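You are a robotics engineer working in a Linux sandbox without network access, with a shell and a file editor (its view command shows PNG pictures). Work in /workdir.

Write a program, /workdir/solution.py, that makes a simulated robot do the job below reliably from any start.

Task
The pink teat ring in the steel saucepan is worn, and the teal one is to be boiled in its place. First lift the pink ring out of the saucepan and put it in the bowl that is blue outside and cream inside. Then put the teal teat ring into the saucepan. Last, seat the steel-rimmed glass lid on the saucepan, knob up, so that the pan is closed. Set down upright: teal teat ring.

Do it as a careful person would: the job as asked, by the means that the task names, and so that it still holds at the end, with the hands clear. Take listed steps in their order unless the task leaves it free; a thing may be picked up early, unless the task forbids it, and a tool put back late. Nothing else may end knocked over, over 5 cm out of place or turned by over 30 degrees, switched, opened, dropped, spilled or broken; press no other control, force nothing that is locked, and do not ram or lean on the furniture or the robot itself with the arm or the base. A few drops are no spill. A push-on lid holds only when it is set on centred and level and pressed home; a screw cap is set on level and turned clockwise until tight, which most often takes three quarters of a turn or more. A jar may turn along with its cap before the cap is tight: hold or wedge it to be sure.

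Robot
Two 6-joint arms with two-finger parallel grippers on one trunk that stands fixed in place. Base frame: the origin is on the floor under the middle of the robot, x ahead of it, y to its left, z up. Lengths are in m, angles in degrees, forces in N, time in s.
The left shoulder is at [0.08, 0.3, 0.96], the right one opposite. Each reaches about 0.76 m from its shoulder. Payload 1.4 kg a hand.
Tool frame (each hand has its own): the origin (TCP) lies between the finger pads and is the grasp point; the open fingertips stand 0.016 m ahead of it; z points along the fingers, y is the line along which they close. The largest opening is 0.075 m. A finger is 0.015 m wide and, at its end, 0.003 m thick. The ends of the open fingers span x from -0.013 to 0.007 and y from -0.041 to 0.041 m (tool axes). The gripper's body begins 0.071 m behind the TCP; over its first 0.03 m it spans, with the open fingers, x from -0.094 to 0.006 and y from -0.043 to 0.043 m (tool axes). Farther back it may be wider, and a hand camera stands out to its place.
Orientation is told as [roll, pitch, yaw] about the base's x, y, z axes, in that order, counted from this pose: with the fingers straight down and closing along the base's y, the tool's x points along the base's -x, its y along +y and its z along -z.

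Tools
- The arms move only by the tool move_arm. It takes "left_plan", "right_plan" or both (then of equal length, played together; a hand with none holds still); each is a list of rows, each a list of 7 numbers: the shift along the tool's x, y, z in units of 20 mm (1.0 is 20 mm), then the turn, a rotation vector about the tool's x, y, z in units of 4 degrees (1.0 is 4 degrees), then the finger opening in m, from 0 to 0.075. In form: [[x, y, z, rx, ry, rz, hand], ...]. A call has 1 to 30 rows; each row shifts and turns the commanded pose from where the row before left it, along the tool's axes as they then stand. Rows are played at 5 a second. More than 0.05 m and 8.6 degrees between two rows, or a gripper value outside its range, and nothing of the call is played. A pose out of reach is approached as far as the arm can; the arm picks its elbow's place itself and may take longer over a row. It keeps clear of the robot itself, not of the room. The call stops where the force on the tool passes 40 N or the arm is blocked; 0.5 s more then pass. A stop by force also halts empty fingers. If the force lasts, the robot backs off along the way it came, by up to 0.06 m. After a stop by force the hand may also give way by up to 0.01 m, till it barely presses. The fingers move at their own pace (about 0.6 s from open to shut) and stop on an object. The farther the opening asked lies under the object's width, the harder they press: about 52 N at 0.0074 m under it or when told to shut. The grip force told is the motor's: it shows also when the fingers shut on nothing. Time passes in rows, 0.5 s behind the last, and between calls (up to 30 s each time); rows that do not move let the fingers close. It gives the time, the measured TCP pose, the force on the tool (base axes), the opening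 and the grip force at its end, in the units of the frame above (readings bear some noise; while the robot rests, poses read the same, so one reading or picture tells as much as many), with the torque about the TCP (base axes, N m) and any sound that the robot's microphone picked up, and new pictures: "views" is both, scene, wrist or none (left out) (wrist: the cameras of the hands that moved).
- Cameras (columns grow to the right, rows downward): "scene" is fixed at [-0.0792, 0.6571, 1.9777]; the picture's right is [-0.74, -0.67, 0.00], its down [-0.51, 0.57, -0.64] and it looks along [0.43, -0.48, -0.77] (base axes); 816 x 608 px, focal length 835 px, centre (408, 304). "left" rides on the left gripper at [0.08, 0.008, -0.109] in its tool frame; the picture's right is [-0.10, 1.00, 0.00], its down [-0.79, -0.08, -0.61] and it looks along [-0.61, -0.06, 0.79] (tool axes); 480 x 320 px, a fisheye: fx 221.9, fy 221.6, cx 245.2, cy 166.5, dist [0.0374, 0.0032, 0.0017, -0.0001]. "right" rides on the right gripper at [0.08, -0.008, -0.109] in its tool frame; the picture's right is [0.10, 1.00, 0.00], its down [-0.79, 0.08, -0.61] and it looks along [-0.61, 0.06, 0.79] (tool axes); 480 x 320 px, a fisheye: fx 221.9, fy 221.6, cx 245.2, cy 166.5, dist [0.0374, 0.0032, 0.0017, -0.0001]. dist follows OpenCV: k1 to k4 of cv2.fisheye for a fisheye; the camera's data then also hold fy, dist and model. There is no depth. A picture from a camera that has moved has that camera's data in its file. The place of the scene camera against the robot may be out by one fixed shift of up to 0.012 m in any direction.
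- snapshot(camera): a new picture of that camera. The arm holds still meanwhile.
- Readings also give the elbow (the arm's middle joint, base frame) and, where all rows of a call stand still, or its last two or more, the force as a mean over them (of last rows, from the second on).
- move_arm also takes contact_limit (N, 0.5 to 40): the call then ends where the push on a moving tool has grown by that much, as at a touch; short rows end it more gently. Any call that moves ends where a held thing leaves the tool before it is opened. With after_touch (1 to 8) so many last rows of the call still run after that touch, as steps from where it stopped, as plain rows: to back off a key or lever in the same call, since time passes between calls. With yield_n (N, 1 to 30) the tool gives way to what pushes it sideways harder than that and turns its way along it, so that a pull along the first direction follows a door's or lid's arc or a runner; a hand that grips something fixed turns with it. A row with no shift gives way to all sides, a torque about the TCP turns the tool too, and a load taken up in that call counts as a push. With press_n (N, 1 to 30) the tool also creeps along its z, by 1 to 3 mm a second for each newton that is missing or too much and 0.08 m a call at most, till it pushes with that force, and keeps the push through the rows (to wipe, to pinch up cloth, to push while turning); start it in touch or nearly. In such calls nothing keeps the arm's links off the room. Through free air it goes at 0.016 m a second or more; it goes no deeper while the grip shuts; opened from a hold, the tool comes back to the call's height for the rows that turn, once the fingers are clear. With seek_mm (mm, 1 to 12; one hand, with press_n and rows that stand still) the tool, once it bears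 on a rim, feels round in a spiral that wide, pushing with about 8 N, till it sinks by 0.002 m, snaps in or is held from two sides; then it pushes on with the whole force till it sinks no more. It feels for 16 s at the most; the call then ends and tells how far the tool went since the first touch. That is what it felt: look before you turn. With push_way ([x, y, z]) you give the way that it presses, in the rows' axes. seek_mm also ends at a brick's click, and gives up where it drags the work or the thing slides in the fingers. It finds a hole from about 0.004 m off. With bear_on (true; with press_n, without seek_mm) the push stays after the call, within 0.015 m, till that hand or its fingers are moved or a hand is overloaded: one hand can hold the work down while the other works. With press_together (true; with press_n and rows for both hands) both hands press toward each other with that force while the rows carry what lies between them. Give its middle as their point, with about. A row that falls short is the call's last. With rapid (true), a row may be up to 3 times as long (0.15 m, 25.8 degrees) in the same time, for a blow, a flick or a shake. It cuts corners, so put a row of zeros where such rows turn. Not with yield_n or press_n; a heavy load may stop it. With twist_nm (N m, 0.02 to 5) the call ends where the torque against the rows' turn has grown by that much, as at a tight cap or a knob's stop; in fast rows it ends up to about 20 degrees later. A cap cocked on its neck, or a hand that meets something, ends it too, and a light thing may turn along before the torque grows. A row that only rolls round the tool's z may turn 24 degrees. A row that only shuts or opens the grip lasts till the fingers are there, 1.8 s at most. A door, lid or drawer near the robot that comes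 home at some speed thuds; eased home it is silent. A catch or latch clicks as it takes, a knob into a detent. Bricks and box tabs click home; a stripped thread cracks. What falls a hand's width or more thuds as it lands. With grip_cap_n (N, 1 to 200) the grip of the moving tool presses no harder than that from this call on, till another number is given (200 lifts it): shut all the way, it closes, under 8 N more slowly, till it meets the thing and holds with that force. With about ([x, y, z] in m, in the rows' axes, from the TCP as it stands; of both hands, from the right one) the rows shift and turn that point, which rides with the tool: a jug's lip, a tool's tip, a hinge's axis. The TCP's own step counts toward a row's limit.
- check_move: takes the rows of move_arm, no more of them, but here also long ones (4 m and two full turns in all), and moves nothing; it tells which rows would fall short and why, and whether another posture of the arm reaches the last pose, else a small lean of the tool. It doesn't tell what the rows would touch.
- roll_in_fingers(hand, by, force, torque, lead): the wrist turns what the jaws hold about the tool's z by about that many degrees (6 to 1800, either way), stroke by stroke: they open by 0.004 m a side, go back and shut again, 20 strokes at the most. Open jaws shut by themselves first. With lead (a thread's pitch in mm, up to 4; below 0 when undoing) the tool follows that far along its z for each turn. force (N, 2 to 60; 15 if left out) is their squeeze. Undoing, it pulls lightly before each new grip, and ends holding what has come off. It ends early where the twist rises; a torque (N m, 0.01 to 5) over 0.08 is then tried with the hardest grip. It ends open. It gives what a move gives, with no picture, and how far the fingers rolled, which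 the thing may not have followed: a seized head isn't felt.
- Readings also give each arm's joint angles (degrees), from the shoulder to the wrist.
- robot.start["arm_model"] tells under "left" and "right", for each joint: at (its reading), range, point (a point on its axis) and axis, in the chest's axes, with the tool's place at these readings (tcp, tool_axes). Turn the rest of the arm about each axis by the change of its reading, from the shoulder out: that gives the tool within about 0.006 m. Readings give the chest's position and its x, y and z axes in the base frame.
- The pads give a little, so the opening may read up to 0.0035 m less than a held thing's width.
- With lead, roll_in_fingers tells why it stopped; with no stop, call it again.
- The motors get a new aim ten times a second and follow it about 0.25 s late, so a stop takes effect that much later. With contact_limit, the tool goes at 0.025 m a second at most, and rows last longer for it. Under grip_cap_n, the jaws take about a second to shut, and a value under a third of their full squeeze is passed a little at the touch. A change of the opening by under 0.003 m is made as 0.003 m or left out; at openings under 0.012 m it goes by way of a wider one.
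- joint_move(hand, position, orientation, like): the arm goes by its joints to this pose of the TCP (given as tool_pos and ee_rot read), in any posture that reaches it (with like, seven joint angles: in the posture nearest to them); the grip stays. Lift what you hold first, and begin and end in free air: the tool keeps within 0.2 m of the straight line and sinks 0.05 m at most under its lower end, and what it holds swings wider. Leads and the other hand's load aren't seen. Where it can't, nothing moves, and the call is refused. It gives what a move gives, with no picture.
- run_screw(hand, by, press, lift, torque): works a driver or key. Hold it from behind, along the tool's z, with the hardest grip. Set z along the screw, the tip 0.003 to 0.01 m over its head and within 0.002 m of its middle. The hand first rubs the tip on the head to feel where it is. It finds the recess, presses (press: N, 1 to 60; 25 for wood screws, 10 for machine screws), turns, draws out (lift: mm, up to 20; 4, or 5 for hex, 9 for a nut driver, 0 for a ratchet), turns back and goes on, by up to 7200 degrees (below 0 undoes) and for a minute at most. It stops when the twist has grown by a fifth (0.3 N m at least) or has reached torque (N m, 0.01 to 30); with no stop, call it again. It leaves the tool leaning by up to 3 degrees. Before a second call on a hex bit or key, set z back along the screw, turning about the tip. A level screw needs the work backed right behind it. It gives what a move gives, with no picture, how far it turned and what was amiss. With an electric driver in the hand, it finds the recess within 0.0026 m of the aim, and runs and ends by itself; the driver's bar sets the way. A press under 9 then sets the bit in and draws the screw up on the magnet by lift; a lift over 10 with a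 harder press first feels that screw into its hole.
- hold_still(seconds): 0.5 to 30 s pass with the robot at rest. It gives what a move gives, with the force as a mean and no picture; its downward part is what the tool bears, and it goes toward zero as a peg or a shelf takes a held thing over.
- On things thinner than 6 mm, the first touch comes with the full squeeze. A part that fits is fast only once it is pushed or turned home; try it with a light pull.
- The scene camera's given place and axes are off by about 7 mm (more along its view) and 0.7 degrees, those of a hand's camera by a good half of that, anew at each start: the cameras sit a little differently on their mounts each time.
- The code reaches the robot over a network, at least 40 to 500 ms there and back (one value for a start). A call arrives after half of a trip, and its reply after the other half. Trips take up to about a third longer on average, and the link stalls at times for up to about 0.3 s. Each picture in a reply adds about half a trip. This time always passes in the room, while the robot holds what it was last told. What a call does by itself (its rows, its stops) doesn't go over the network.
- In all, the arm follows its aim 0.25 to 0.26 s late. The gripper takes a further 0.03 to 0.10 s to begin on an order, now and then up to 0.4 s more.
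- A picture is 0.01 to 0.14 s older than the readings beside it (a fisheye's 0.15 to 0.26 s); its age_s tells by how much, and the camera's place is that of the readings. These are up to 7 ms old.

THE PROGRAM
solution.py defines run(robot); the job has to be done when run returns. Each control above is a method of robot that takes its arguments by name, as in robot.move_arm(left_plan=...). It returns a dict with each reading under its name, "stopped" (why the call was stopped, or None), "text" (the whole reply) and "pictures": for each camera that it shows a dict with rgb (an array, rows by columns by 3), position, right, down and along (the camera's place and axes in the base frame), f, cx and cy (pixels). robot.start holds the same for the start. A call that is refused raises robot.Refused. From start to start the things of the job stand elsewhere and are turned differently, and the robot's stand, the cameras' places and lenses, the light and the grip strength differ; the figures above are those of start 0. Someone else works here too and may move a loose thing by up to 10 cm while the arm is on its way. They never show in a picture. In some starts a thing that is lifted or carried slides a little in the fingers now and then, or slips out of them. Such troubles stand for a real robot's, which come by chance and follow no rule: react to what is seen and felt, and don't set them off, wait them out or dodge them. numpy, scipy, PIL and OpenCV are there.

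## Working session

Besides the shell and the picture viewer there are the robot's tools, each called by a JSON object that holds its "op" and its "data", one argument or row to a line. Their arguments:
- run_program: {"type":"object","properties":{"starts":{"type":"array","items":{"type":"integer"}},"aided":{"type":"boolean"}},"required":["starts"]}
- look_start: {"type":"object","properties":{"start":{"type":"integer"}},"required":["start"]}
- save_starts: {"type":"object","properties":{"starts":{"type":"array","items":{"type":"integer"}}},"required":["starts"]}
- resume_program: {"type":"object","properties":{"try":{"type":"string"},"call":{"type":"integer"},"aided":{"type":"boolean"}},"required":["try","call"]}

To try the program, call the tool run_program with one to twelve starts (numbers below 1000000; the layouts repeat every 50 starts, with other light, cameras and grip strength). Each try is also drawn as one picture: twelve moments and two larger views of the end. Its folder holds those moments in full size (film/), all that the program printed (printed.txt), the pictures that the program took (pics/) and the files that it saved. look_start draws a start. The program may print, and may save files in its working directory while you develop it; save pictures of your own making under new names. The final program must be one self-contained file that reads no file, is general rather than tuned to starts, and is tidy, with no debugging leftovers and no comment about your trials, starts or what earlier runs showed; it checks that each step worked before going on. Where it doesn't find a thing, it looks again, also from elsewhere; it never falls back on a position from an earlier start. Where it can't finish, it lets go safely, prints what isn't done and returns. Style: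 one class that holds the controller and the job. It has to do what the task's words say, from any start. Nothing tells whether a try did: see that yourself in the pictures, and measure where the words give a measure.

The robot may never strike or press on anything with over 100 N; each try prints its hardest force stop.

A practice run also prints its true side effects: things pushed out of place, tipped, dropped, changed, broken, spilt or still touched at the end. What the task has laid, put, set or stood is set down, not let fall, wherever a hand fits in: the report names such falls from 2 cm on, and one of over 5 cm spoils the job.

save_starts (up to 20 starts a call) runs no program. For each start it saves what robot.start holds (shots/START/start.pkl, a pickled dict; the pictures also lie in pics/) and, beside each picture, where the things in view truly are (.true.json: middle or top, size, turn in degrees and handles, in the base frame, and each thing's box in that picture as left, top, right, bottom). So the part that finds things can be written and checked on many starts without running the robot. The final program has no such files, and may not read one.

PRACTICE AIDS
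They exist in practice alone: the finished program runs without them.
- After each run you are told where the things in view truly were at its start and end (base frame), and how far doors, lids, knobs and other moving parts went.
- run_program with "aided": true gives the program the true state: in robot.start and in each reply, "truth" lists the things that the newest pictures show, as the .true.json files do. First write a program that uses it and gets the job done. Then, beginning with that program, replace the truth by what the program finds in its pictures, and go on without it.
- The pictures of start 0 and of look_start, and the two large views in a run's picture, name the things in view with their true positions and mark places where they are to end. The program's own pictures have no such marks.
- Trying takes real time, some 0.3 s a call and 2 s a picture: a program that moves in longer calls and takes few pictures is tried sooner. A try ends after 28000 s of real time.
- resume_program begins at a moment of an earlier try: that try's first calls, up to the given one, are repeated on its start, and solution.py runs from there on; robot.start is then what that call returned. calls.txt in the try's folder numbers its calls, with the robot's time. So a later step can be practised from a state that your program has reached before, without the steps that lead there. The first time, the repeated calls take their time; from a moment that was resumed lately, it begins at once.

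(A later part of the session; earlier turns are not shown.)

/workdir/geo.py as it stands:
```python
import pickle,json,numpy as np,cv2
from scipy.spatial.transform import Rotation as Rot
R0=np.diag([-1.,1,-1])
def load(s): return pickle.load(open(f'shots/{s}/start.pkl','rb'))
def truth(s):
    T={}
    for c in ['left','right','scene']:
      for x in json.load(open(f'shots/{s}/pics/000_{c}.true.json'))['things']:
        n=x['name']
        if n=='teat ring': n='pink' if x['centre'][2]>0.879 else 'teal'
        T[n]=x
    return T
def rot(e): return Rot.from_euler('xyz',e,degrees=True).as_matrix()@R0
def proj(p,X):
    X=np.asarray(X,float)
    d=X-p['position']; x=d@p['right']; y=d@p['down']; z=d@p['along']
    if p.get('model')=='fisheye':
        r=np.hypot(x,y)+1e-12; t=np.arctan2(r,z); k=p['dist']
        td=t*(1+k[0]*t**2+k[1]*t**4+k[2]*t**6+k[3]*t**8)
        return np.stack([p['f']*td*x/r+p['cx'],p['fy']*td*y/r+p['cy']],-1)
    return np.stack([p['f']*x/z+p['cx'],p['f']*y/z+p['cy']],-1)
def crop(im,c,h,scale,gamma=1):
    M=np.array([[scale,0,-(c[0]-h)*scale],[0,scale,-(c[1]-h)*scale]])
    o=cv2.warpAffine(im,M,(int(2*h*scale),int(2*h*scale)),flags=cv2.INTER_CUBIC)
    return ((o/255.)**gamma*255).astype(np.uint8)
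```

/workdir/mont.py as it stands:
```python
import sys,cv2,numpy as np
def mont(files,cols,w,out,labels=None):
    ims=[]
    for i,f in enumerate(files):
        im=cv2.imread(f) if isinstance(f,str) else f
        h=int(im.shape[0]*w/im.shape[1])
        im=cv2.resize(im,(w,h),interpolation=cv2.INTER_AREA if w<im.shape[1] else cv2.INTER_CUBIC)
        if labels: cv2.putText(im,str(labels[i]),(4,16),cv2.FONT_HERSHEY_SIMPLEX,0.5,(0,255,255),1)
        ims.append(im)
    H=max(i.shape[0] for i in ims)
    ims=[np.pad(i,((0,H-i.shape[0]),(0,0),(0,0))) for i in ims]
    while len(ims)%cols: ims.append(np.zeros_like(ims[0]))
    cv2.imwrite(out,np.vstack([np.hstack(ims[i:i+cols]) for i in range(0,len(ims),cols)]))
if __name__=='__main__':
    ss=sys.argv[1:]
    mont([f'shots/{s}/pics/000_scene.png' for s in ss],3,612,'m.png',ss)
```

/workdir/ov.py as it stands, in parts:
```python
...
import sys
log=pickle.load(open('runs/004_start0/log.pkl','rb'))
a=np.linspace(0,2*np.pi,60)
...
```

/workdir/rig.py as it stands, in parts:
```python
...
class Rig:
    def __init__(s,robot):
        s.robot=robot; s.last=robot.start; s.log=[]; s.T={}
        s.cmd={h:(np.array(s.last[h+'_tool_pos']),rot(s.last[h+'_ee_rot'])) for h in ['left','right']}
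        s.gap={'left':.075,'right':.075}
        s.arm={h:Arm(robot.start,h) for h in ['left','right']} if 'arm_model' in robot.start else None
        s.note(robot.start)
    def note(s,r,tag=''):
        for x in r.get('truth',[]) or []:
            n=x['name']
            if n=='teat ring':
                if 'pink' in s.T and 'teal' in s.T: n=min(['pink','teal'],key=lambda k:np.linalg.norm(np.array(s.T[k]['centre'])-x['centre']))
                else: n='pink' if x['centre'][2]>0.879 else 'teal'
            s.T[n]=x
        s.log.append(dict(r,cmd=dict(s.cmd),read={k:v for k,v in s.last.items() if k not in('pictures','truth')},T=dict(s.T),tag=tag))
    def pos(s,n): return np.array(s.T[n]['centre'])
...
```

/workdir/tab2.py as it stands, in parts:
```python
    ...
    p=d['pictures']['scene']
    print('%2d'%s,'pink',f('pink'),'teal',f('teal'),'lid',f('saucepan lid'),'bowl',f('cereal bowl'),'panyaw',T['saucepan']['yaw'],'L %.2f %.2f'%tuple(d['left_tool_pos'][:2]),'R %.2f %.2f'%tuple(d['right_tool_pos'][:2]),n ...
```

View /workdir/m1.png

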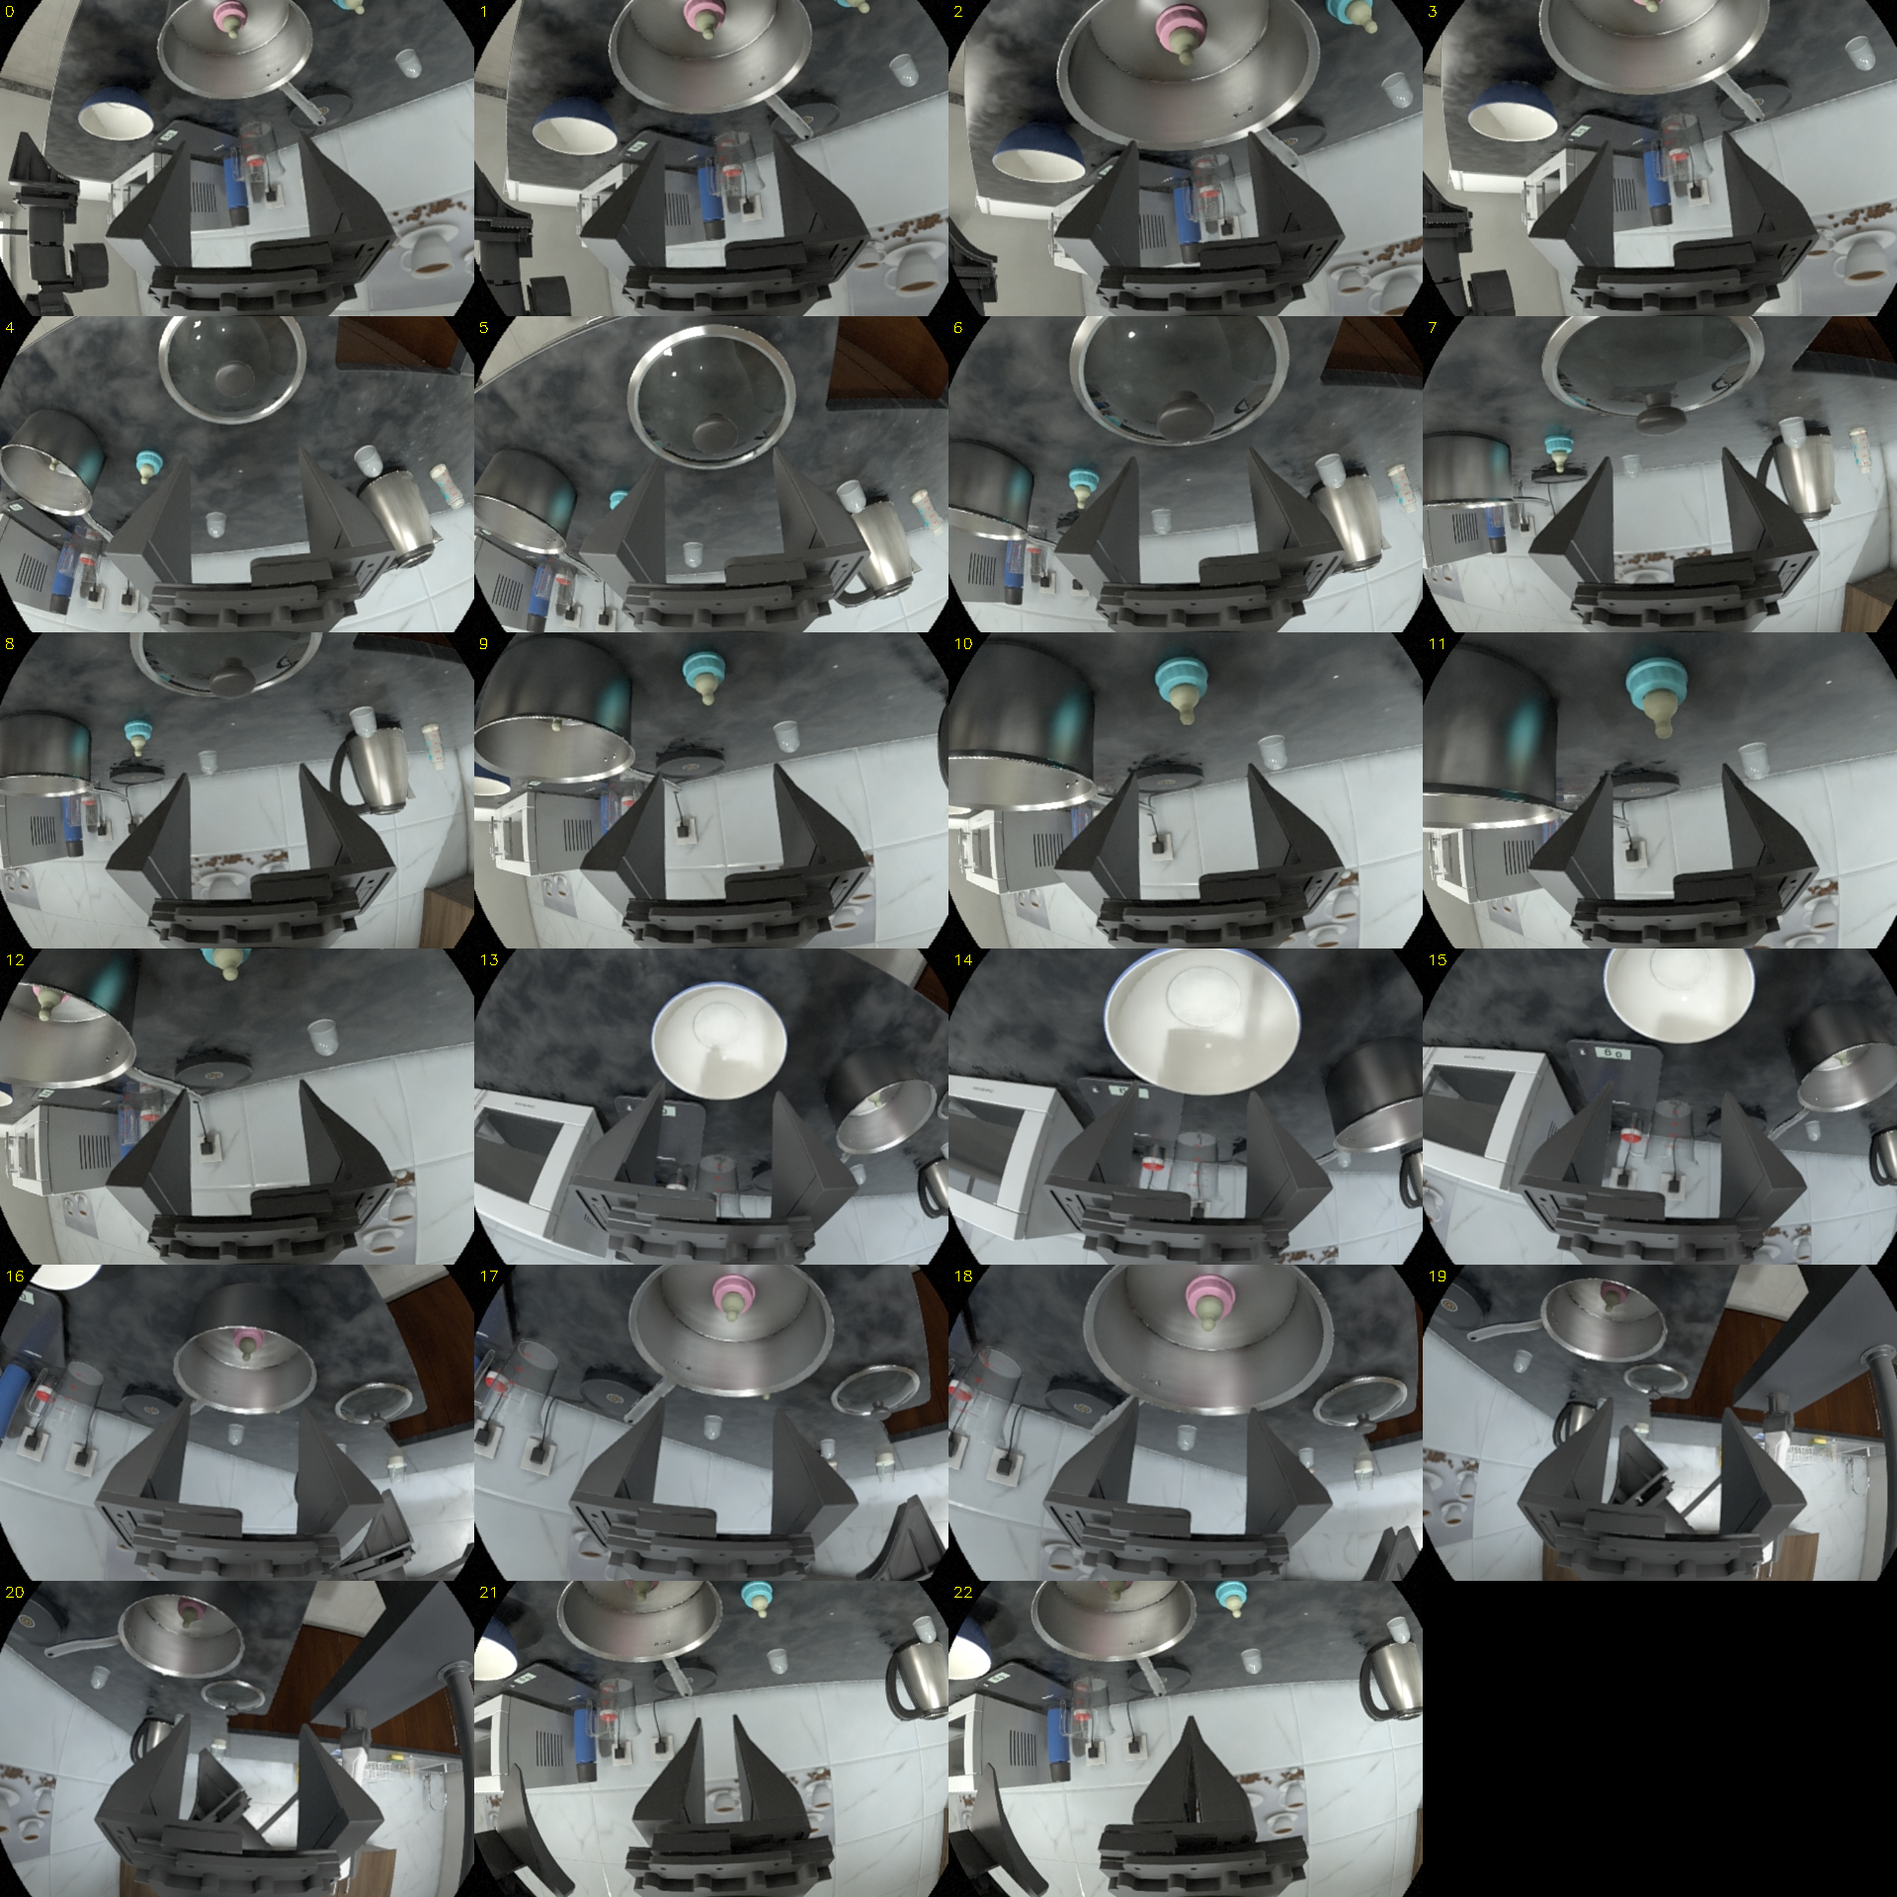

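View /workdir/m2.png

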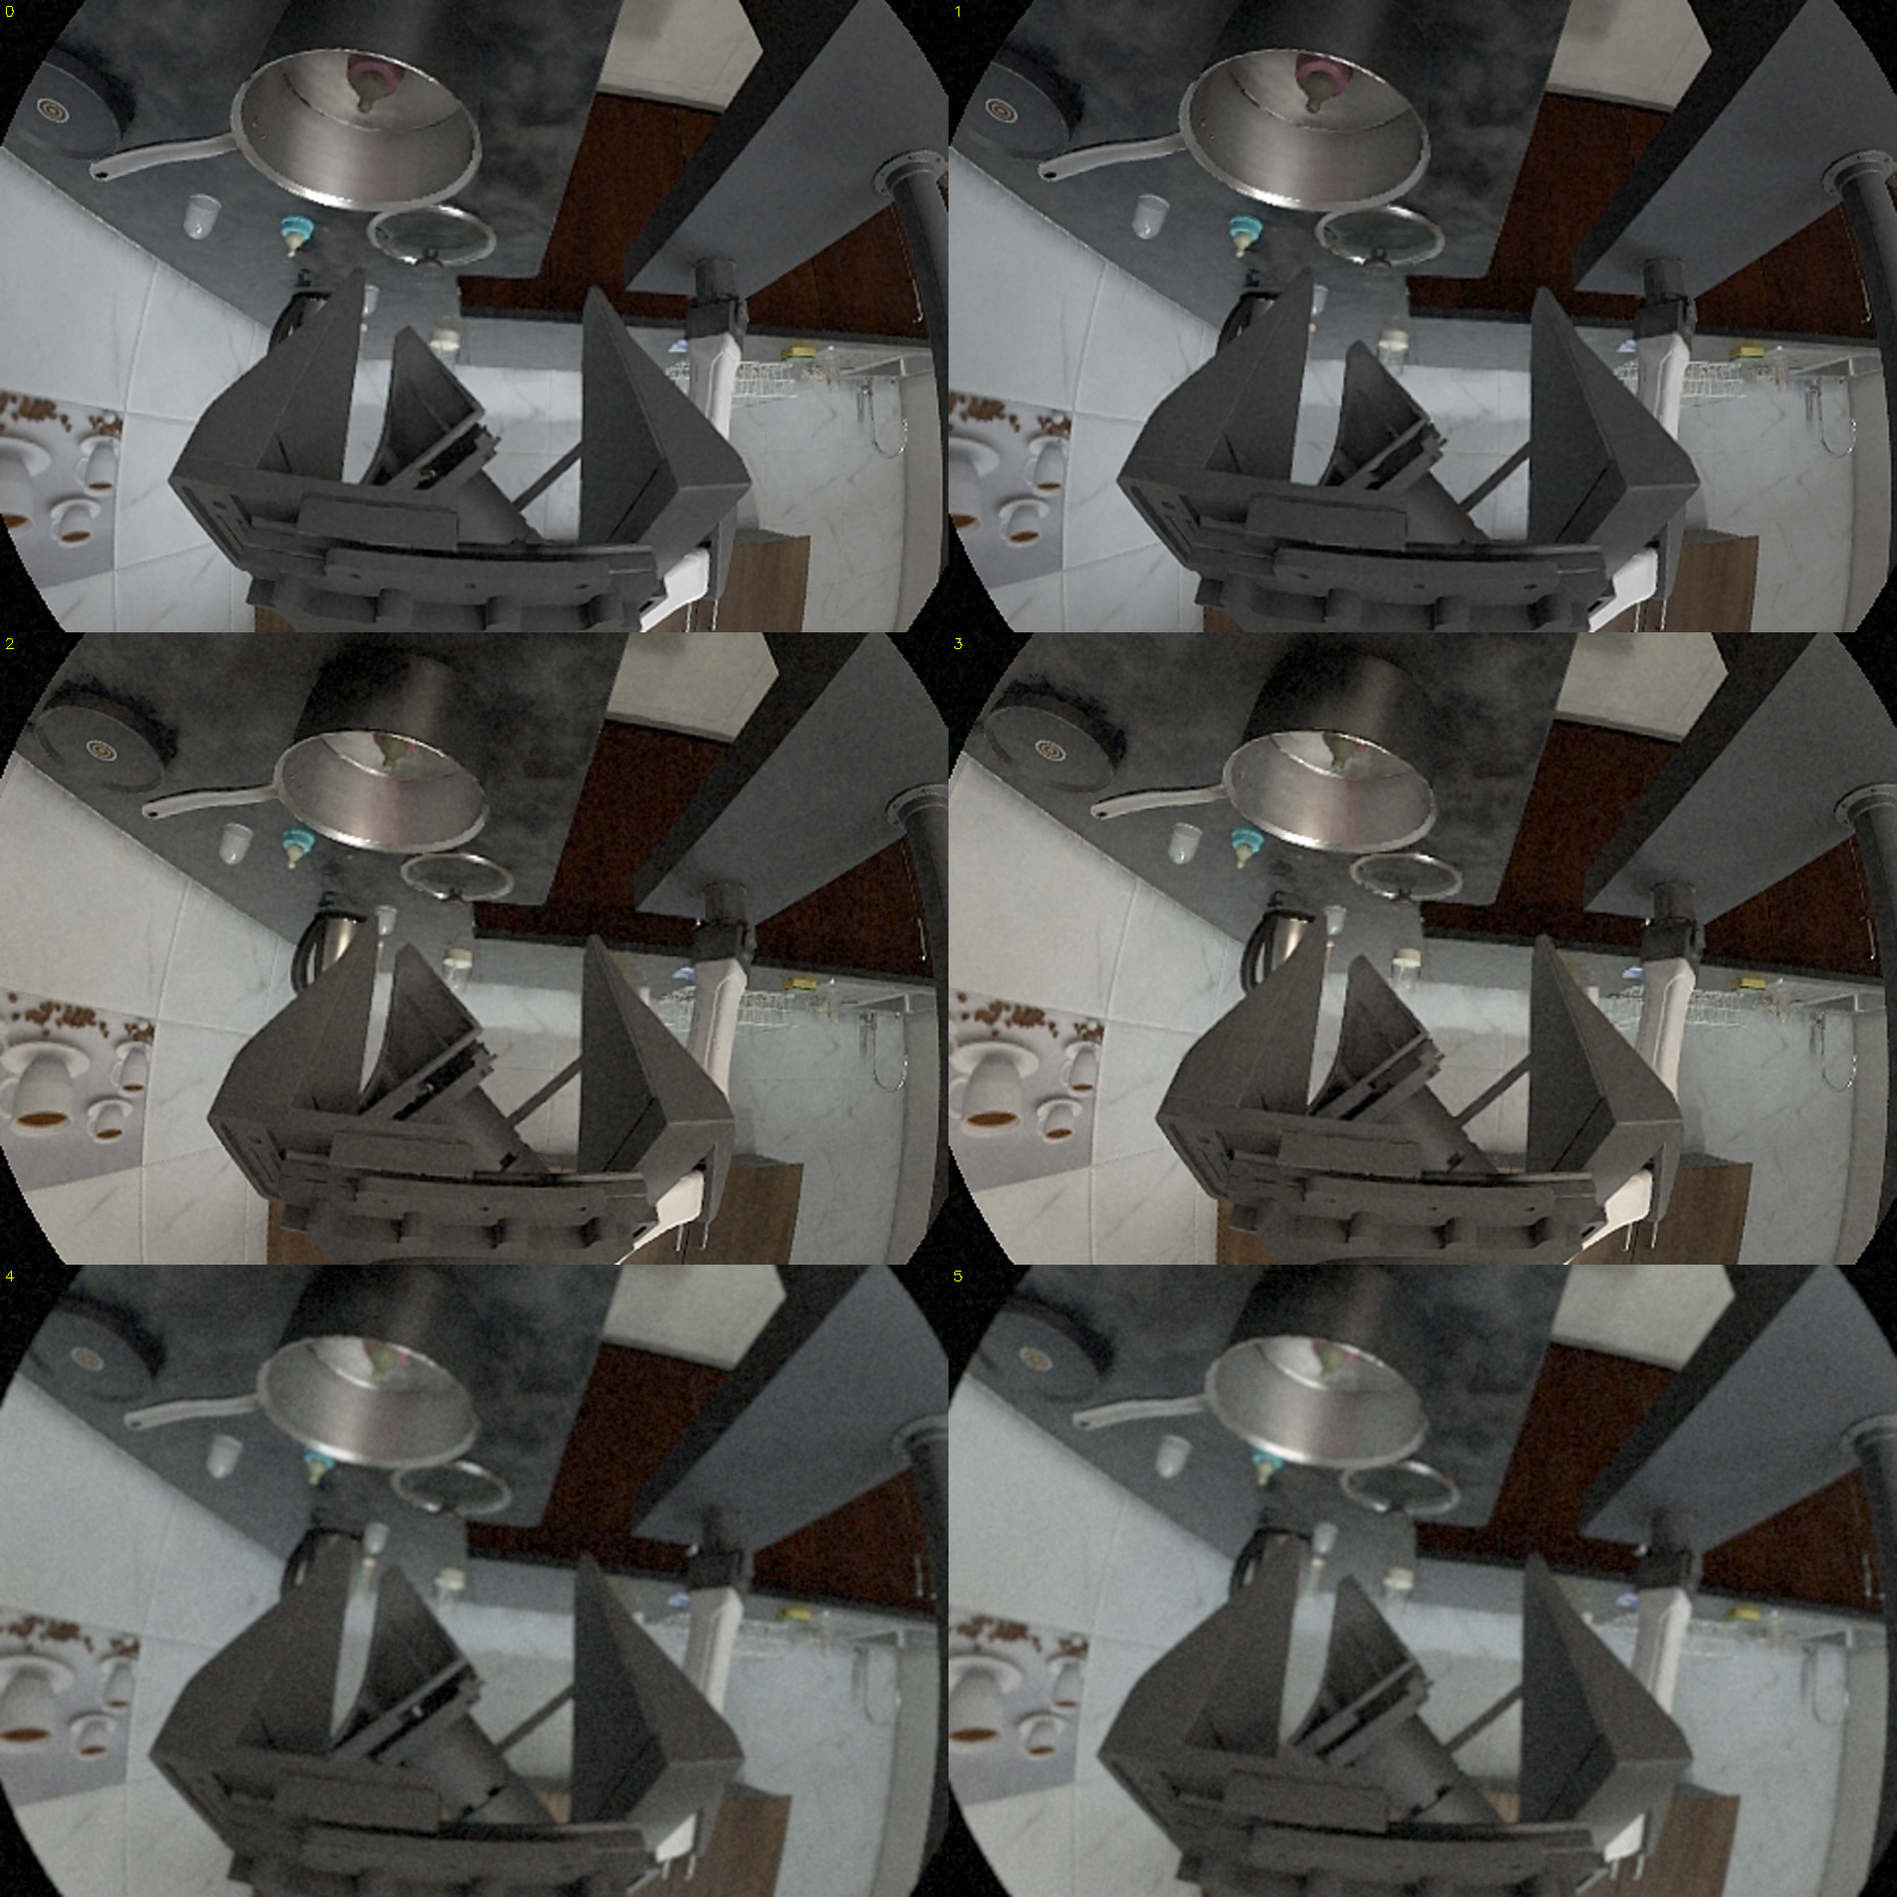

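```bash
cd /workdir; cat > fit.py <<'E'
import numpy as np,cv2,pickle
from scipy.spatial.transform import Rotation as Rot
from scipy.optimize import least_squares
from geo import proj,rot
def sample(im,uv):
    sh=uv.shape[:-1]; uv=uv.reshape(-1,2).astype(np.float32); n=len(uv); pad=(-n)%256
    uv=np.vstack([uv,np.zeros((pad,2),np.float32)]).reshape(-1,256,2)
    o=cv2.remap(im,uv,None,cv2.INTER_LINEAR,borderMode=cv2.BORDER_REPLICATE)
    return o.reshape(n+pad,-1)[:n].reshape(sh+im.shape[2:])
def moved(p,x,tcp):
    # camera corrected by rotation x[3:] about tcp and shift x[:3]
    R=Rot.from_rotvec(x[3:6]).as_matrix(); q=dict(p)
    q['position']=tcp+R@(p['position']-tcp)+x[:3]
    for k in['right','down','along']: q[k]=R@p[k]
    return q
A=np.linspace(0,2*np.pi,120,endpoint=False)
U=np.c_[np.cos(A),np.sin(A),0*A]
def circ(c,r,z): return np.r_[c[:2],z]+r*U
def normals(uv):
    t=np.roll(uv,-1,-2)-np.roll(uv,1,-2); n=np.stack([t[...,1],-t[...,0]],-1); n/=np.linalg.norm(n,axis=-1,keepdims=True)+1e-9
    s=np.sign(((uv-uv.mean(-2,keepdims=True))*n).sum((-1,-2),keepdims=True)); return n*s
def free(uv,p):
    x,y=uv[...,0],uv[...,1]
    ok=(x>3)&(x<476)&(y>3)&(y<316)&(np.hypot(x-245,y-166)<238)
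    cx=245
    ok&=~((y>128)&(np.abs(x-cx)>42)&(np.abs(x-cx)<75+(y-128)*0.9))&(y<235)
    return ok
def edges(L,uv,n,w,pol):
    s=np.arange(-w-1,w+1.01,0.5)
    pr=sample(L,uv[:,None]+s[None,:,None]*n[:,None])
    g=pol*(pr[:,:-2]-pr[:,2:]); s=s[1:-1]
    k=np.argmax(g*np.exp(-0.5*(s/w)**2),1); i=np.arange(len(k))
    for _ in range(2):
        k=np.clip(k,1,len(s)-2); k=k+np.argmax(np.stack([g[i,k-1],g[i,k],g[i,k+1]],1),1)-1
    inner=(k>0)&(k<len(s)-1); k=np.clip(k,1,len(s)-2)
    a,b,c=g[i,k-1],g[i,k],g[i,k+1]
    d=np.clip(0.5*(a-c)/np.minimum(a-2*b+c,-1e-9),-1,1)*0.5
    return uv+(s[k]+d)[:,None]*n, b*inner
E
cat > cal1.py <<'E'
from fit import *
from mont import mont
import sys
D=dict(pan=(.089,.935),lid=(.09,.86),lidi=(.079,.864),bowl=(.0745,.918))
def models(T,D):
    return [('pan',circ(np.array(T['pink']['centre']),*D['pan']),1),('lid',circ(np.array(T['saucepan lid']['centre']),*D['lid']),1),('lidi',circ(np.array(T['saucepan lid']['centre']),*D['lidi']),-1),('bowl',circ(np.array(T['cereal bowl']['centre']),*D['bowl']),1)]
def tealmask(rgb):
    f=cv2.GaussianBlur(rgb.astype(np.float32),(0,0),0.8)
    return (f[...,1]+f[...,2])/2-f[...,0]>0.33*f.max(-1)+8
def fitview(p,T,tcp,x0):
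    L=np.sqrt(cv2.GaussianBlur(p['rgb'].astype(np.float32).mean(-1),(0,0),0.7)+5)
    Ls=cv2.GaussianBlur(L,(0,0),1.5)
    G=np.dstack([cv2.Sobel(Ls,cv2.CV_32F,1,0)/8,cv2.Sobel(Ls,cv2.CV_32F,0,1)/8])
    M=models(T,D)
    def score(x):
        q=moved(p,x,tcp); s=0
        for n_,X,pol in M:
            uv=proj(q,X); n=normals(uv); s+=(np.tanh(-pol*(sample(G,uv)*n).sum(-1)/0.3)*free(uv,p))@np.ones(len(uv))
        return s
    rng=np.random.default_rng(0); sig=np.r_[[.006]*3,[.04]*3]
    pop=x0+rng.normal(size=(600,6))*sig
    for it in range(7):
        sc=np.array([score(x)-0.5*((x/sig)**2).sum()*.5 for x in pop]); el=pop[np.argsort(-sc)[:20]]
        pop=np.vstack([el,rng.multivariate_normal(el[:10].mean(0),np.cov(el.T)*1.2,200)])
    x=el[0]
    for w in [5,3,2,2]:
        q=moved(p,x,tcp); obs=[]
        for n_,X,pol in M:
            uv=proj(q,X); n=normals(uv); e,g=edges(L,uv,n,w,pol); ok=free(uv,p)&(g>0.25)
            obs.append((n_,ok,e[ok],n[ok]))
        def res(x): 
            q=moved(p,x,tcp)
            return np.concatenate([((proj(q,X[o[1]])-o[2])*o[3]).sum(-1) for (_,X,_),o in zip(M,obs)]+[x/sig*.5])
        r=least_squares(res,x,loss='cauchy',f_scale=.5,x_scale=sig); x=r.x
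    return x,obs,np.median(np.abs(r.fun))
if __name__=='__main__':
  out=[]
  for run in ['004_start0','005_start1','005_start4','005_start15','005_start49']:
    log=pickle.load(open(f'runs/{run}/log.pkl','rb')); ims=[]; x0={'left':np.zeros(6),'right':np.zeros(6)}
    if 'T' not in log[0]:
        from geo import truth
        for r in log:
            if 'time' in r: last=r
            r['T']=truth(0); r['read']=last; r['tag']=''
    for r in log[1:]:
        for c,p in r.get('pictures',{}).items():
            if c=='scene' : continue
            tcp=np.array(r['read'][c+'_tool_pos'])
            x,obs,m=fitview(p,r['T'],tcp,x0[c]*0.7)
            x0[c]=x
            print(run,c,r['tag'],np.round(tcp,2),'d',np.round(x[:3]*1000,1),'r',np.round(np.degrees(x[3:]),1),[int(o[1].sum()) for o in obs],round(m,2),flush=True)
            out.append(dict(run=run,c=c,p=p,T=r['T'],tcp=tcp,x=x,obs=obs,read=r['read'],tag=r['tag']))
            im=((p['rgb'][...,::-1]/255.)**.7*255).astype(np.uint8).copy()
            for _,X,_ in models(r['T'],D):
                for u in proj(moved(p,x,tcp),X): cv2.circle(im,tuple(int(round(v)) for v in u),0,(0,255,0),-1)
            ims.append(im)
    mont(ims,4,480,f'c_{run}.png',range(len(ims)))
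  pickle.dump(out,open('cal1.pkl','wb'))
E
time python3 cal1.py
```

```text
004_start0 left  [0.4  0.3  1.05] d [  6.9   6.9 -16.3] r [ 1.4  0.2 -1.3] [50, 88, 89, 51] 0.49
004_start0 right  [ 0.4  -0.2   1.08] d [1.1 2.1 1.8] r [-0.3 -2.  -1.1] [23, 36, 23, 120] 0.23
004_start0 left  [0.45 0.2  1.08] d [  4.5   7.  -10.6] r [ 2.1 -0.  -0.2] [69, 120, 119, 99] 0.46
004_start0 left  [0.5  0.12 1.04] d [10.6  2.  -4.4] r [3.3 2.  0.3] [22, 71, 76, 120] 0.37
004_start0 left  [0.55 0.08 0.99] d [ 9.3  2.9 -7.1] r [3.2 1.6 0.6] [17, 44, 43, 93] 0.26
004_start0 right  [ 0.4  -0.2   1.08] d [1.1 2.8 2.3] r [-0.4 -1.9 -1.1] [25, 37, 23, 120] 0.25
004_start0 left  [0.56 0.31 0.99] d [  5.6  -0.3 -10.9] r [3.  1.3 0.1] [60, 106, 68, 0] 0.58
004_start0 left  [0.6  0.31 0.95] d [ 6.5 -3.3 -4.6] r [ 4.   2.6 -0.3] [26, 55, 71, 0] 0.4
004_start0 left  [0.66 0.25 1.  ] d [ 20.5   1.1 -12.8] r [ 2.3  5.1 -3.9] [30, 21, 22, 0] 0.29
004_start0 left  [0.74 0.23 0.97] d [0. 0. 0.] r [-0.  0. -0.] [0, 0, 0, 0] 0.0
004_start0 left  [0.78 0.22 0.96] d [-0.  0. -0.] r [-0.  0. -0.] [0, 0, 0, 0] 0.0
004_start0 right  [ 0.5  -0.2   1.02] d [ 0.3  7.2 -0.1] r [-1.8 -2.4 -0.8] [100, 22, 28, 93] 0.54
004_start0 right  [0.5  0.05 1.03] d [-1.1  4.5 -5.3] r [ 1.2 -1.2 -1.9] [99, 75, 56, 0] 0.46
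005_start1 left pan [0.45 0.02 1.08] d [  3.3   2.9 -14.6] r [ 1.6  1.4 -0.5] [120, 0, 0, 100] 0.35
005_start1 left pan [ 0.48 -0.01  1.03] d [  1.3   3.1 -14.7] r [ 1.6  1.2 -0.5] [101, 0, 0, 93] 0.31
005_start1 left pan [ 0.5  -0.02  0.99] d [  0.1   2.4 -14.4] r [ 1.7  1.  -0.7] [81, 0, 0, 59] 0.3
005_start1 left pan [ 0.5  -0.02  1.04] d [  0.9   4.6 -17.6] r [ 1.9  1.6 -0.3] [80, 0, 0, 89] 0.25
005_start1 left lid [0.48 0.28 1.03] d [ -1.2 -10.   -4.1] r [ 3.   1.7 -0.7] [82, 87, 73, 0] 0.35
005_start1 left lid [0.45 0.28 0.97] d [ 0.  -6.3 -3.9] r [ 2.7  1.7 -1. ] [48, 94, 81, 0] 0.41
005_start1 left lid [0.48 0.28 0.94] d [ 1.2 -6.4 -5.7] r [ 2.7  2.6 -0.9] [50, 82, 44, 0] 0.37
005_start1 left lid [0.45 0.28 0.94] d [ 1.8  1.4 -2.4] r [  2.8   3.  -12.9] [61, 72, 88, 32] 0.62
005_start1 left lid [0.45 0.28 0.99] d [ 1.5  1.9 -6.7] r [  2.2   1.5 -13.4] [57, 71, 34, 3] 0.43
005_start1 left teal [0.61 0.27 1.  ] d [-0.2  0.3 -1.6] r [  4.1 -11.1 -16.8] [28, 0, 0, 0] 0.45
005_start1 left teal [0.66 0.26 0.96] d [ -0.1   0.3 -27.2] r [ -2.6   0.5 -24. ] [34, 0, 0, 0] 0.16
005_start1 left teal [0.68 0.26 0.94] d [0. 0. 0.] r [0. 0. 0.] [0, 0, 0, 0] 0.0
005_start1 left teal [0.67 0.26 0.99] d [-0.  0. -0.] r [-0.  0. -0.] [0, 0, 0, 0] 0.0
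005_start1 right bowl [ 0.42 -0.31  1.03] d [  1.8   0.1 -12.6] r [-1.1  0.8  1.7] [71, 25, 25, 75] 0.36
005_start1 right bowl [ 0.45 -0.31  0.98] d [ 21.4  27.1 -16.3] r [-4.5 -0.9 -1.1] [34, 0, 0, 67] 0.47
005_start1 right bowl [ 0.45 -0.31  1.05] d [ 2.1  8.  -4.8] r [-3.   2.3  1.4] [62, 0, 0, 105] 0.42
005_start1 right pan [ 0.41 -0.07  1.05] d [ -3.1  -7.1 -16.5] r [-2.3 -1.2  0.8] [59, 75, 77, 64] 0.54
005_start1 right pan [ 0.48 -0.03  1.04] d [  2.9  -5.6 -17.8] r [-1.5  2.2  0.3] [95, 103, 120, 6] 0.55
005_start1 right pan [ 0.5  -0.02  1.  ] d [  1.   -3.6 -16. ] r [-1.8  1.9  0.5] [62, 98, 111, 5] 0.49
005_start1 right hand [ 0.41 -0.13  1.1 ] d [ -0.4  -1.8 -15.3] r [-1.1  2.7  0.6] [112, 101, 105, 0] 0.59
005_start1 right hand [ 0.41 -0.13  1.1 ] d [ -0.5  -1.6 -15.6] r [-1.1  2.6  0.6] [113, 101, 109, 0] 0.6
005_start1 left hand [0.45 0.05 1.08] d [ 3.5 -2.2 -3. ] r [ 3.2  1.3 -0.2] [26, 40, 31, 76] 0.24
005_start1 left hand [0.45 0.05 1.08] d [ 4.  -1.1 -3. ] r [ 3.1  1.5 -0.3] [29, 40, 31, 75] 0.26
005_start4 left pan [0.45 0.06 1.08] d [ 2.7  3.3 -8.3] r [ 0.1  0.3 -2.5] [120, 0, 0, 94] 0.47
005_start4 left pan [0.48 0.04 1.03] d [ 1.3  3.9 -9.6] r [-0.   0.1 -2.6] [99, 0, 0, 76] 0.45
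005_start4 left pan [0.5  0.03 0.97] d [  1.    0.4 -10.2] r [ 1.   1.6 -2.7] [62, 0, 0, 67] 0.43
005_start4 left pan [0.5  0.03 1.05] d [ 2.7  5.1 -7.8] r [ 0.4  0.2 -2.3] [74, 0, 0, 94] 0.29
005_start4 left lid [0.47 0.37 1.03] d [-3.9 -6.  -0. ] r [ 1.6 -0.9 -2.4] [56, 86, 79, 0] 0.32
005_start4 left lid [0.44 0.36 0.97] d [ 0.3 -3.2 -0.6] r [ 0.9  0.2 -2.9] [52, 97, 91, 0] 0.33
005_start4 left lid [0.47 0.37 0.94] d [ 1.2 -2.1  2.5] r [ 1.7  1.8 -2.8] [31, 70, 85, 0] 0.4
005_start4 left lid [0.44 0.36 0.94] d [-0.3  2.7  3.3] r [  2.6   1.1 -11.9] [49, 75, 84, 0] 0.69
005_start4 left lid [0.44 0.36 0.99] d [ 1.3 -3.3 -0.9] r [ 2.7  0.3 -2.2] [44, 67, 32, 0] 0.34
005_start4 left teal [0.64 0.27 1.01] d [0. 0. 0.] r [0. 0. 0.] [0, 0, 0, 0] 0.0
005_start4 left teal [0.68 0.27 0.96] d [-0.  0. -0.] r [-0.  0. -0.] [0, 0, 0, 0] 0.0
005_start4 left teal [0.7  0.27 0.94] d [-0.  0. -0.] r [-0.  0. -0.] [0, 0, 0, 0] 0.0
005_start4 left teal [0.7  0.27 0.99] d [-0.  0. -0.] r [-0.  0. -0.] [0, 0, 0, 0] 0.0
005_start4 right bowl [ 0.43 -0.21  1.03] d [-8.5 -1.8  3.4] r [ 0.6 -1.4 -0.8] [12, 96, 95, 109] 0.37
005_start4 right bowl [ 0.46 -0.2   0.98] d [-11.8   1.6   2.6] r [-1.1 -2.6 -0.9] [68, 23, 20, 107] 0.48
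005_start4 right bowl [ 0.46 -0.2   1.05] d [-9.1 -1.7  4.1] r [ 0.7 -1.5 -0.7] [28, 76, 70, 84] 0.31
005_start4 right pan [ 0.42 -0.03  1.05] d [-9.3 -4.9 -7.2] r [ 2.5 -0.9 -0.7] [111, 80, 93, 11] 0.66
005_start4 right pan [0.48 0.02 1.04] d [-10.8  -8.4  -8.6] r [ 2.9 -1.2 -0.8] [89, 91, 115, 0] 0.45
005_start4 right pan [0.5  0.03 1.  ] d [-11.4  -7.4  -7.7] r [ 2.8 -1.1 -0.7] [76, 92, 114, 0] 0.49
005_start4 right hand [ 0.4  -0.13  1.1 ] d [ -1.7  -6.9 -11.5] r [ 1.7 -1.  -0.4] [116, 113, 112, 0] 0.57
005_start4 right hand [ 0.4  -0.13  1.1 ] d [ -2.2  -7.8 -11.6] r [ 1.9 -1.1 -0.5] [120, 113, 114, 0] 0.59
005_start4 left hand [0.45 0.05 1.08] d [ 6.7  3.4 -6.5] r [ 1.4  2.  -2.8] [79, 8, 11, 64] 0.52
005_start4 left hand [0.45 0.05 1.08] d [ 6.   3.1 -6.5] r [ 1.4  1.9 -2.8] [79, 9, 10, 64] 0.49
005_start15 left pan [0.45 0.02 1.08] d [ 1.8 -1.9 -5.4] r [ 1.  -2.4 -0.2] [97, 0, 0, 120] 0.33
005_start15 left pan [ 0.48 -0.01  1.04] d [ 0.4 -1.5 -4.5] r [ 1.1 -2.3 -0.2] [86, 0, 0, 111] 0.27
005_start15 left pan [ 0.5  -0.02  0.98] d [ 1.4 -5.9 -4.4] r [ 1.4 -1.9 -0.7] [66, 0, 0, 83] 0.46
005_start15 left pan [ 0.5  -0.02  1.04] d [ 0.4 -0.6 -4.6] r [ 1.2 -2.4  0.1] [77, 0, 0, 108] 0.28
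005_start15 left lid [0.44 0.3  1.03] d [ 1.6 -6.2  0.7] r [ 4.3 -1.7 -1.4] [91, 87, 84, 0] 0.44
005_start15 left lid [0.41 0.3  0.97] d [ 2.8 -2.5  0.8] r [ 3.8 -1.3 -2.7] [43, 103, 88, 0] 0.37
005_start15 left lid [0.43 0.3  0.94] d [ 3.5 -2.5  2.7] r [ 4.2 -0.9 -0.5] [61, 87, 51, 0] 0.37
005_start15 left lid [0.41 0.3  0.94] d [ 0.9 10.2  7.2] r [  1.8  -2.3 -16. ] [55, 75, 70, 42] 0.57
005_start15 left lid [0.4  0.3  0.99] d [ 1.8 -3.9  4.6] r [ 4.2 -1.7  0.4] [68, 65, 32, 0] 0.35
005_start15 left teal [0.52 0.15 1.  ] d [-12.7   8.5   3.1] r [ 2.3 -0.5  2. ] [74, 0, 0, 53] 0.39
005_start15 left teal [0.55 0.14 0.96] d [-28.3  14.6   1.7] r [2.4 0.6 3.6] [50, 0, 0, 32] 0.37
005_start15 left teal [0.57 0.13 0.94] d [10.2 10.2  5.3] r [ 4.3 -2.1 -9.2] [39, 0, 0, 46] 0.41
005_start15 left teal [0.57 0.13 1.  ] d [-7.   8.8 17.7] r [ 5.9 -1.8 -3.4] [65, 0, 0, 16] 0.26
005_start15 right bowl [ 0.43 -0.3   1.03] d [ 0.6  0.8 -2.6] r [-2.4  1.5  3.9] [93, 5, 0, 107] 0.42
005_start15 right bowl [ 0.46 -0.3   0.98] d [ 0.5 -0.9 -2.9] r [-3.3  2.   3.4] [60, 0, 0, 94] 0.35
005_start15 right bowl [ 0.46 -0.29  1.05] d [-0.2  0.8 -3.4] r [-3.3  1.1  3.6] [93, 0, 0, 86] 0.32
005_start15 right pan [ 0.41 -0.08  1.05] d [  3.8  -5.9 -11. ] r [-1.9  1.1  3.1] [96, 110, 102, 11] 0.59
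005_start15 right pan [ 0.48 -0.03  1.03] d [  4.5 -11.2 -13.4] r [-0.9  0.5  3.1] [82, 100, 111, 0] 0.46
005_start15 right pan [ 0.5  -0.02  1.  ] d [  4.1 -10.5 -13.1] r [-0.9  0.4  3.1] [72, 94, 116, 0] 0.5
005_start15 right hand [ 0.4  -0.13  1.1 ] d [  4.5   2.2 -11.3] r [ 0.7 -1.   3. ] [119, 116, 93, 0] 0.5
005_start15 right hand [ 0.4  -0.13  1.1 ] d [  4.3   2.2 -11.1] r [ 0.6 -1.1  3. ] [118, 116, 93, 0] 0.49
005_start15 left hand [0.45 0.05 1.08] d [-3.1  4.7 -1.6] r [ 1.  -1.7 -0.2] [77, 1, 0, 39] 0.25
005_start15 left hand [0.45 0.06 1.08] d [-3.1  3.  -2.9] r [ 1.  -2.2 -0.2] [83, 2, 0, 38] 0.3
005_start49 left pan [0.45 0.06 1.08] d [-3.4 13.2 -6.4] r [-2.1 -0.1  0. ] [120, 0, 0, 109] 0.48
005_start49 left pan [0.48 0.04 1.03] d [-4.4 13.3 -5.2] r [-2.  -0.2  0.1] [110, 0, 0, 102] 0.56
005_start49 left pan [0.5  0.03 0.97] d [-7.1 11.9 -4.8] r [-1.4  0.5  0.5] [69, 0, 0, 98] 0.47
005_start49 left pan [0.5  0.03 1.05] d [-5.1 16.8 -6.2] r [-2.  -0.2 -0. ] [78, 0, 0, 90] 0.28
005_start49 left lid [0.47 0.34 1.03] d [-11.9   2.8   2.8] r [ 0.5 -2.   0.3] [71, 91, 85, 0] 0.36
005_start49 left lid [0.44 0.34 0.97] d [-9.5  4.7  2.7] r [ 0.3 -1.6  0. ] [67, 96, 87, 0] 0.37
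005_start49 left lid [0.47 0.34 0.94] d [-9.7  6.3  5.5] r [ 0.5 -0.2  0.1] [38, 78, 91, 0] 0.42
005_start49 left lid [0.44 0.34 0.94] d [-9.8 12.   4.4] r [ 0.4 -0.4 -9.8] [45, 87, 94, 0] 0.63
005_start49 left lid [0.44 0.34 0.99] d [-10.   12.5   4.1] r [  0.2  -0.4 -10.2] [47, 63, 62, 0] 0.59
005_start49 left teal [0.59 0.27 1.  ] d [-1.4  1.6 -5.4] r [ 0.  -2.  -1.9] [34, 0, 0, 0] 0.16
005_start49 left teal [0.62 0.26 0.96] d [-1.1  0.4 -7.8] r [-2.2 -0.  -5.9] [17, 0, 0, 0] 0.48
005_start49 left teal [0.64 0.26 0.94] d [-0.7  0.2 -3.9] r [ -4.    2.7 -12.3] [23, 0, 0, 0] 0.41
005_start49 left teal [0.65 0.26 1.  ] d [-1.7 -0.8  1. ] r [-0.8  0.4 -7.7] [2, 0, 0, 0] 0.08
005_start49 right bowl [ 0.41 -0.22  1.03] d [ 4.   9.4 -2.1] r [ 2.1 -2.5 -0.7] [9, 90, 86, 114] 0.37
005_start49 right bowl [ 0.45 -0.21  0.98] d [ 0.4 12.4  2.4] r [ 0.4 -3.9 -0.6] [76, 10, 5, 98] 0.4
005_start49 right bowl [ 0.44 -0.21  1.05] d [0.7 8.4 3.5] r [ 2.2 -3.4 -0.5] [23, 60, 66, 76] 0.31
005_start49 right pan [ 0.42 -0.03  1.05] d [-3.5 12.2 -4.6] r [ 4.8 -1.8 -0.3] [109, 79, 100, 7] 0.65
005_start49 right pan [0.48 0.02 1.03] d [-5.8  8.4  5.1] r [ 6.4 -3.5 -0.5] [74, 76, 110, 0] 0.34
005_start49 right pan [0.5  0.03 1.  ] d [-8.4  9.  -4. ] r [ 5.3 -2.1 -0.3] [79, 78, 107, 0] 0.43
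005_start49 right hand [ 0.4  -0.13  1.1 ] d [-7.6  9.1 -6.9] r [ 2.6 -2.  -0.5] [114, 94, 76, 0] 0.59
005_start49 right hand [ 0.4  -0.13  1.1 ] d [-7.3  8.8 -6.8] r [ 2.6 -1.9 -0.5] [117, 95, 79, 0] 0.62
005_start49 left hand [0.45 0.05 1.08] d [-9.   4.1 -6.6] r [ 0.6  0.6 -0.9] [94, 33, 33, 23] 0.37
005_start49 left hand [0.45 0.05 1.08] d [-9.2  4.  -6.6] r [ 0.6  0.6 -1. ] [94, 33, 33, 22] 0.34
real	1m25.429s
user	1m24.493s
sys	0m0.224s
```

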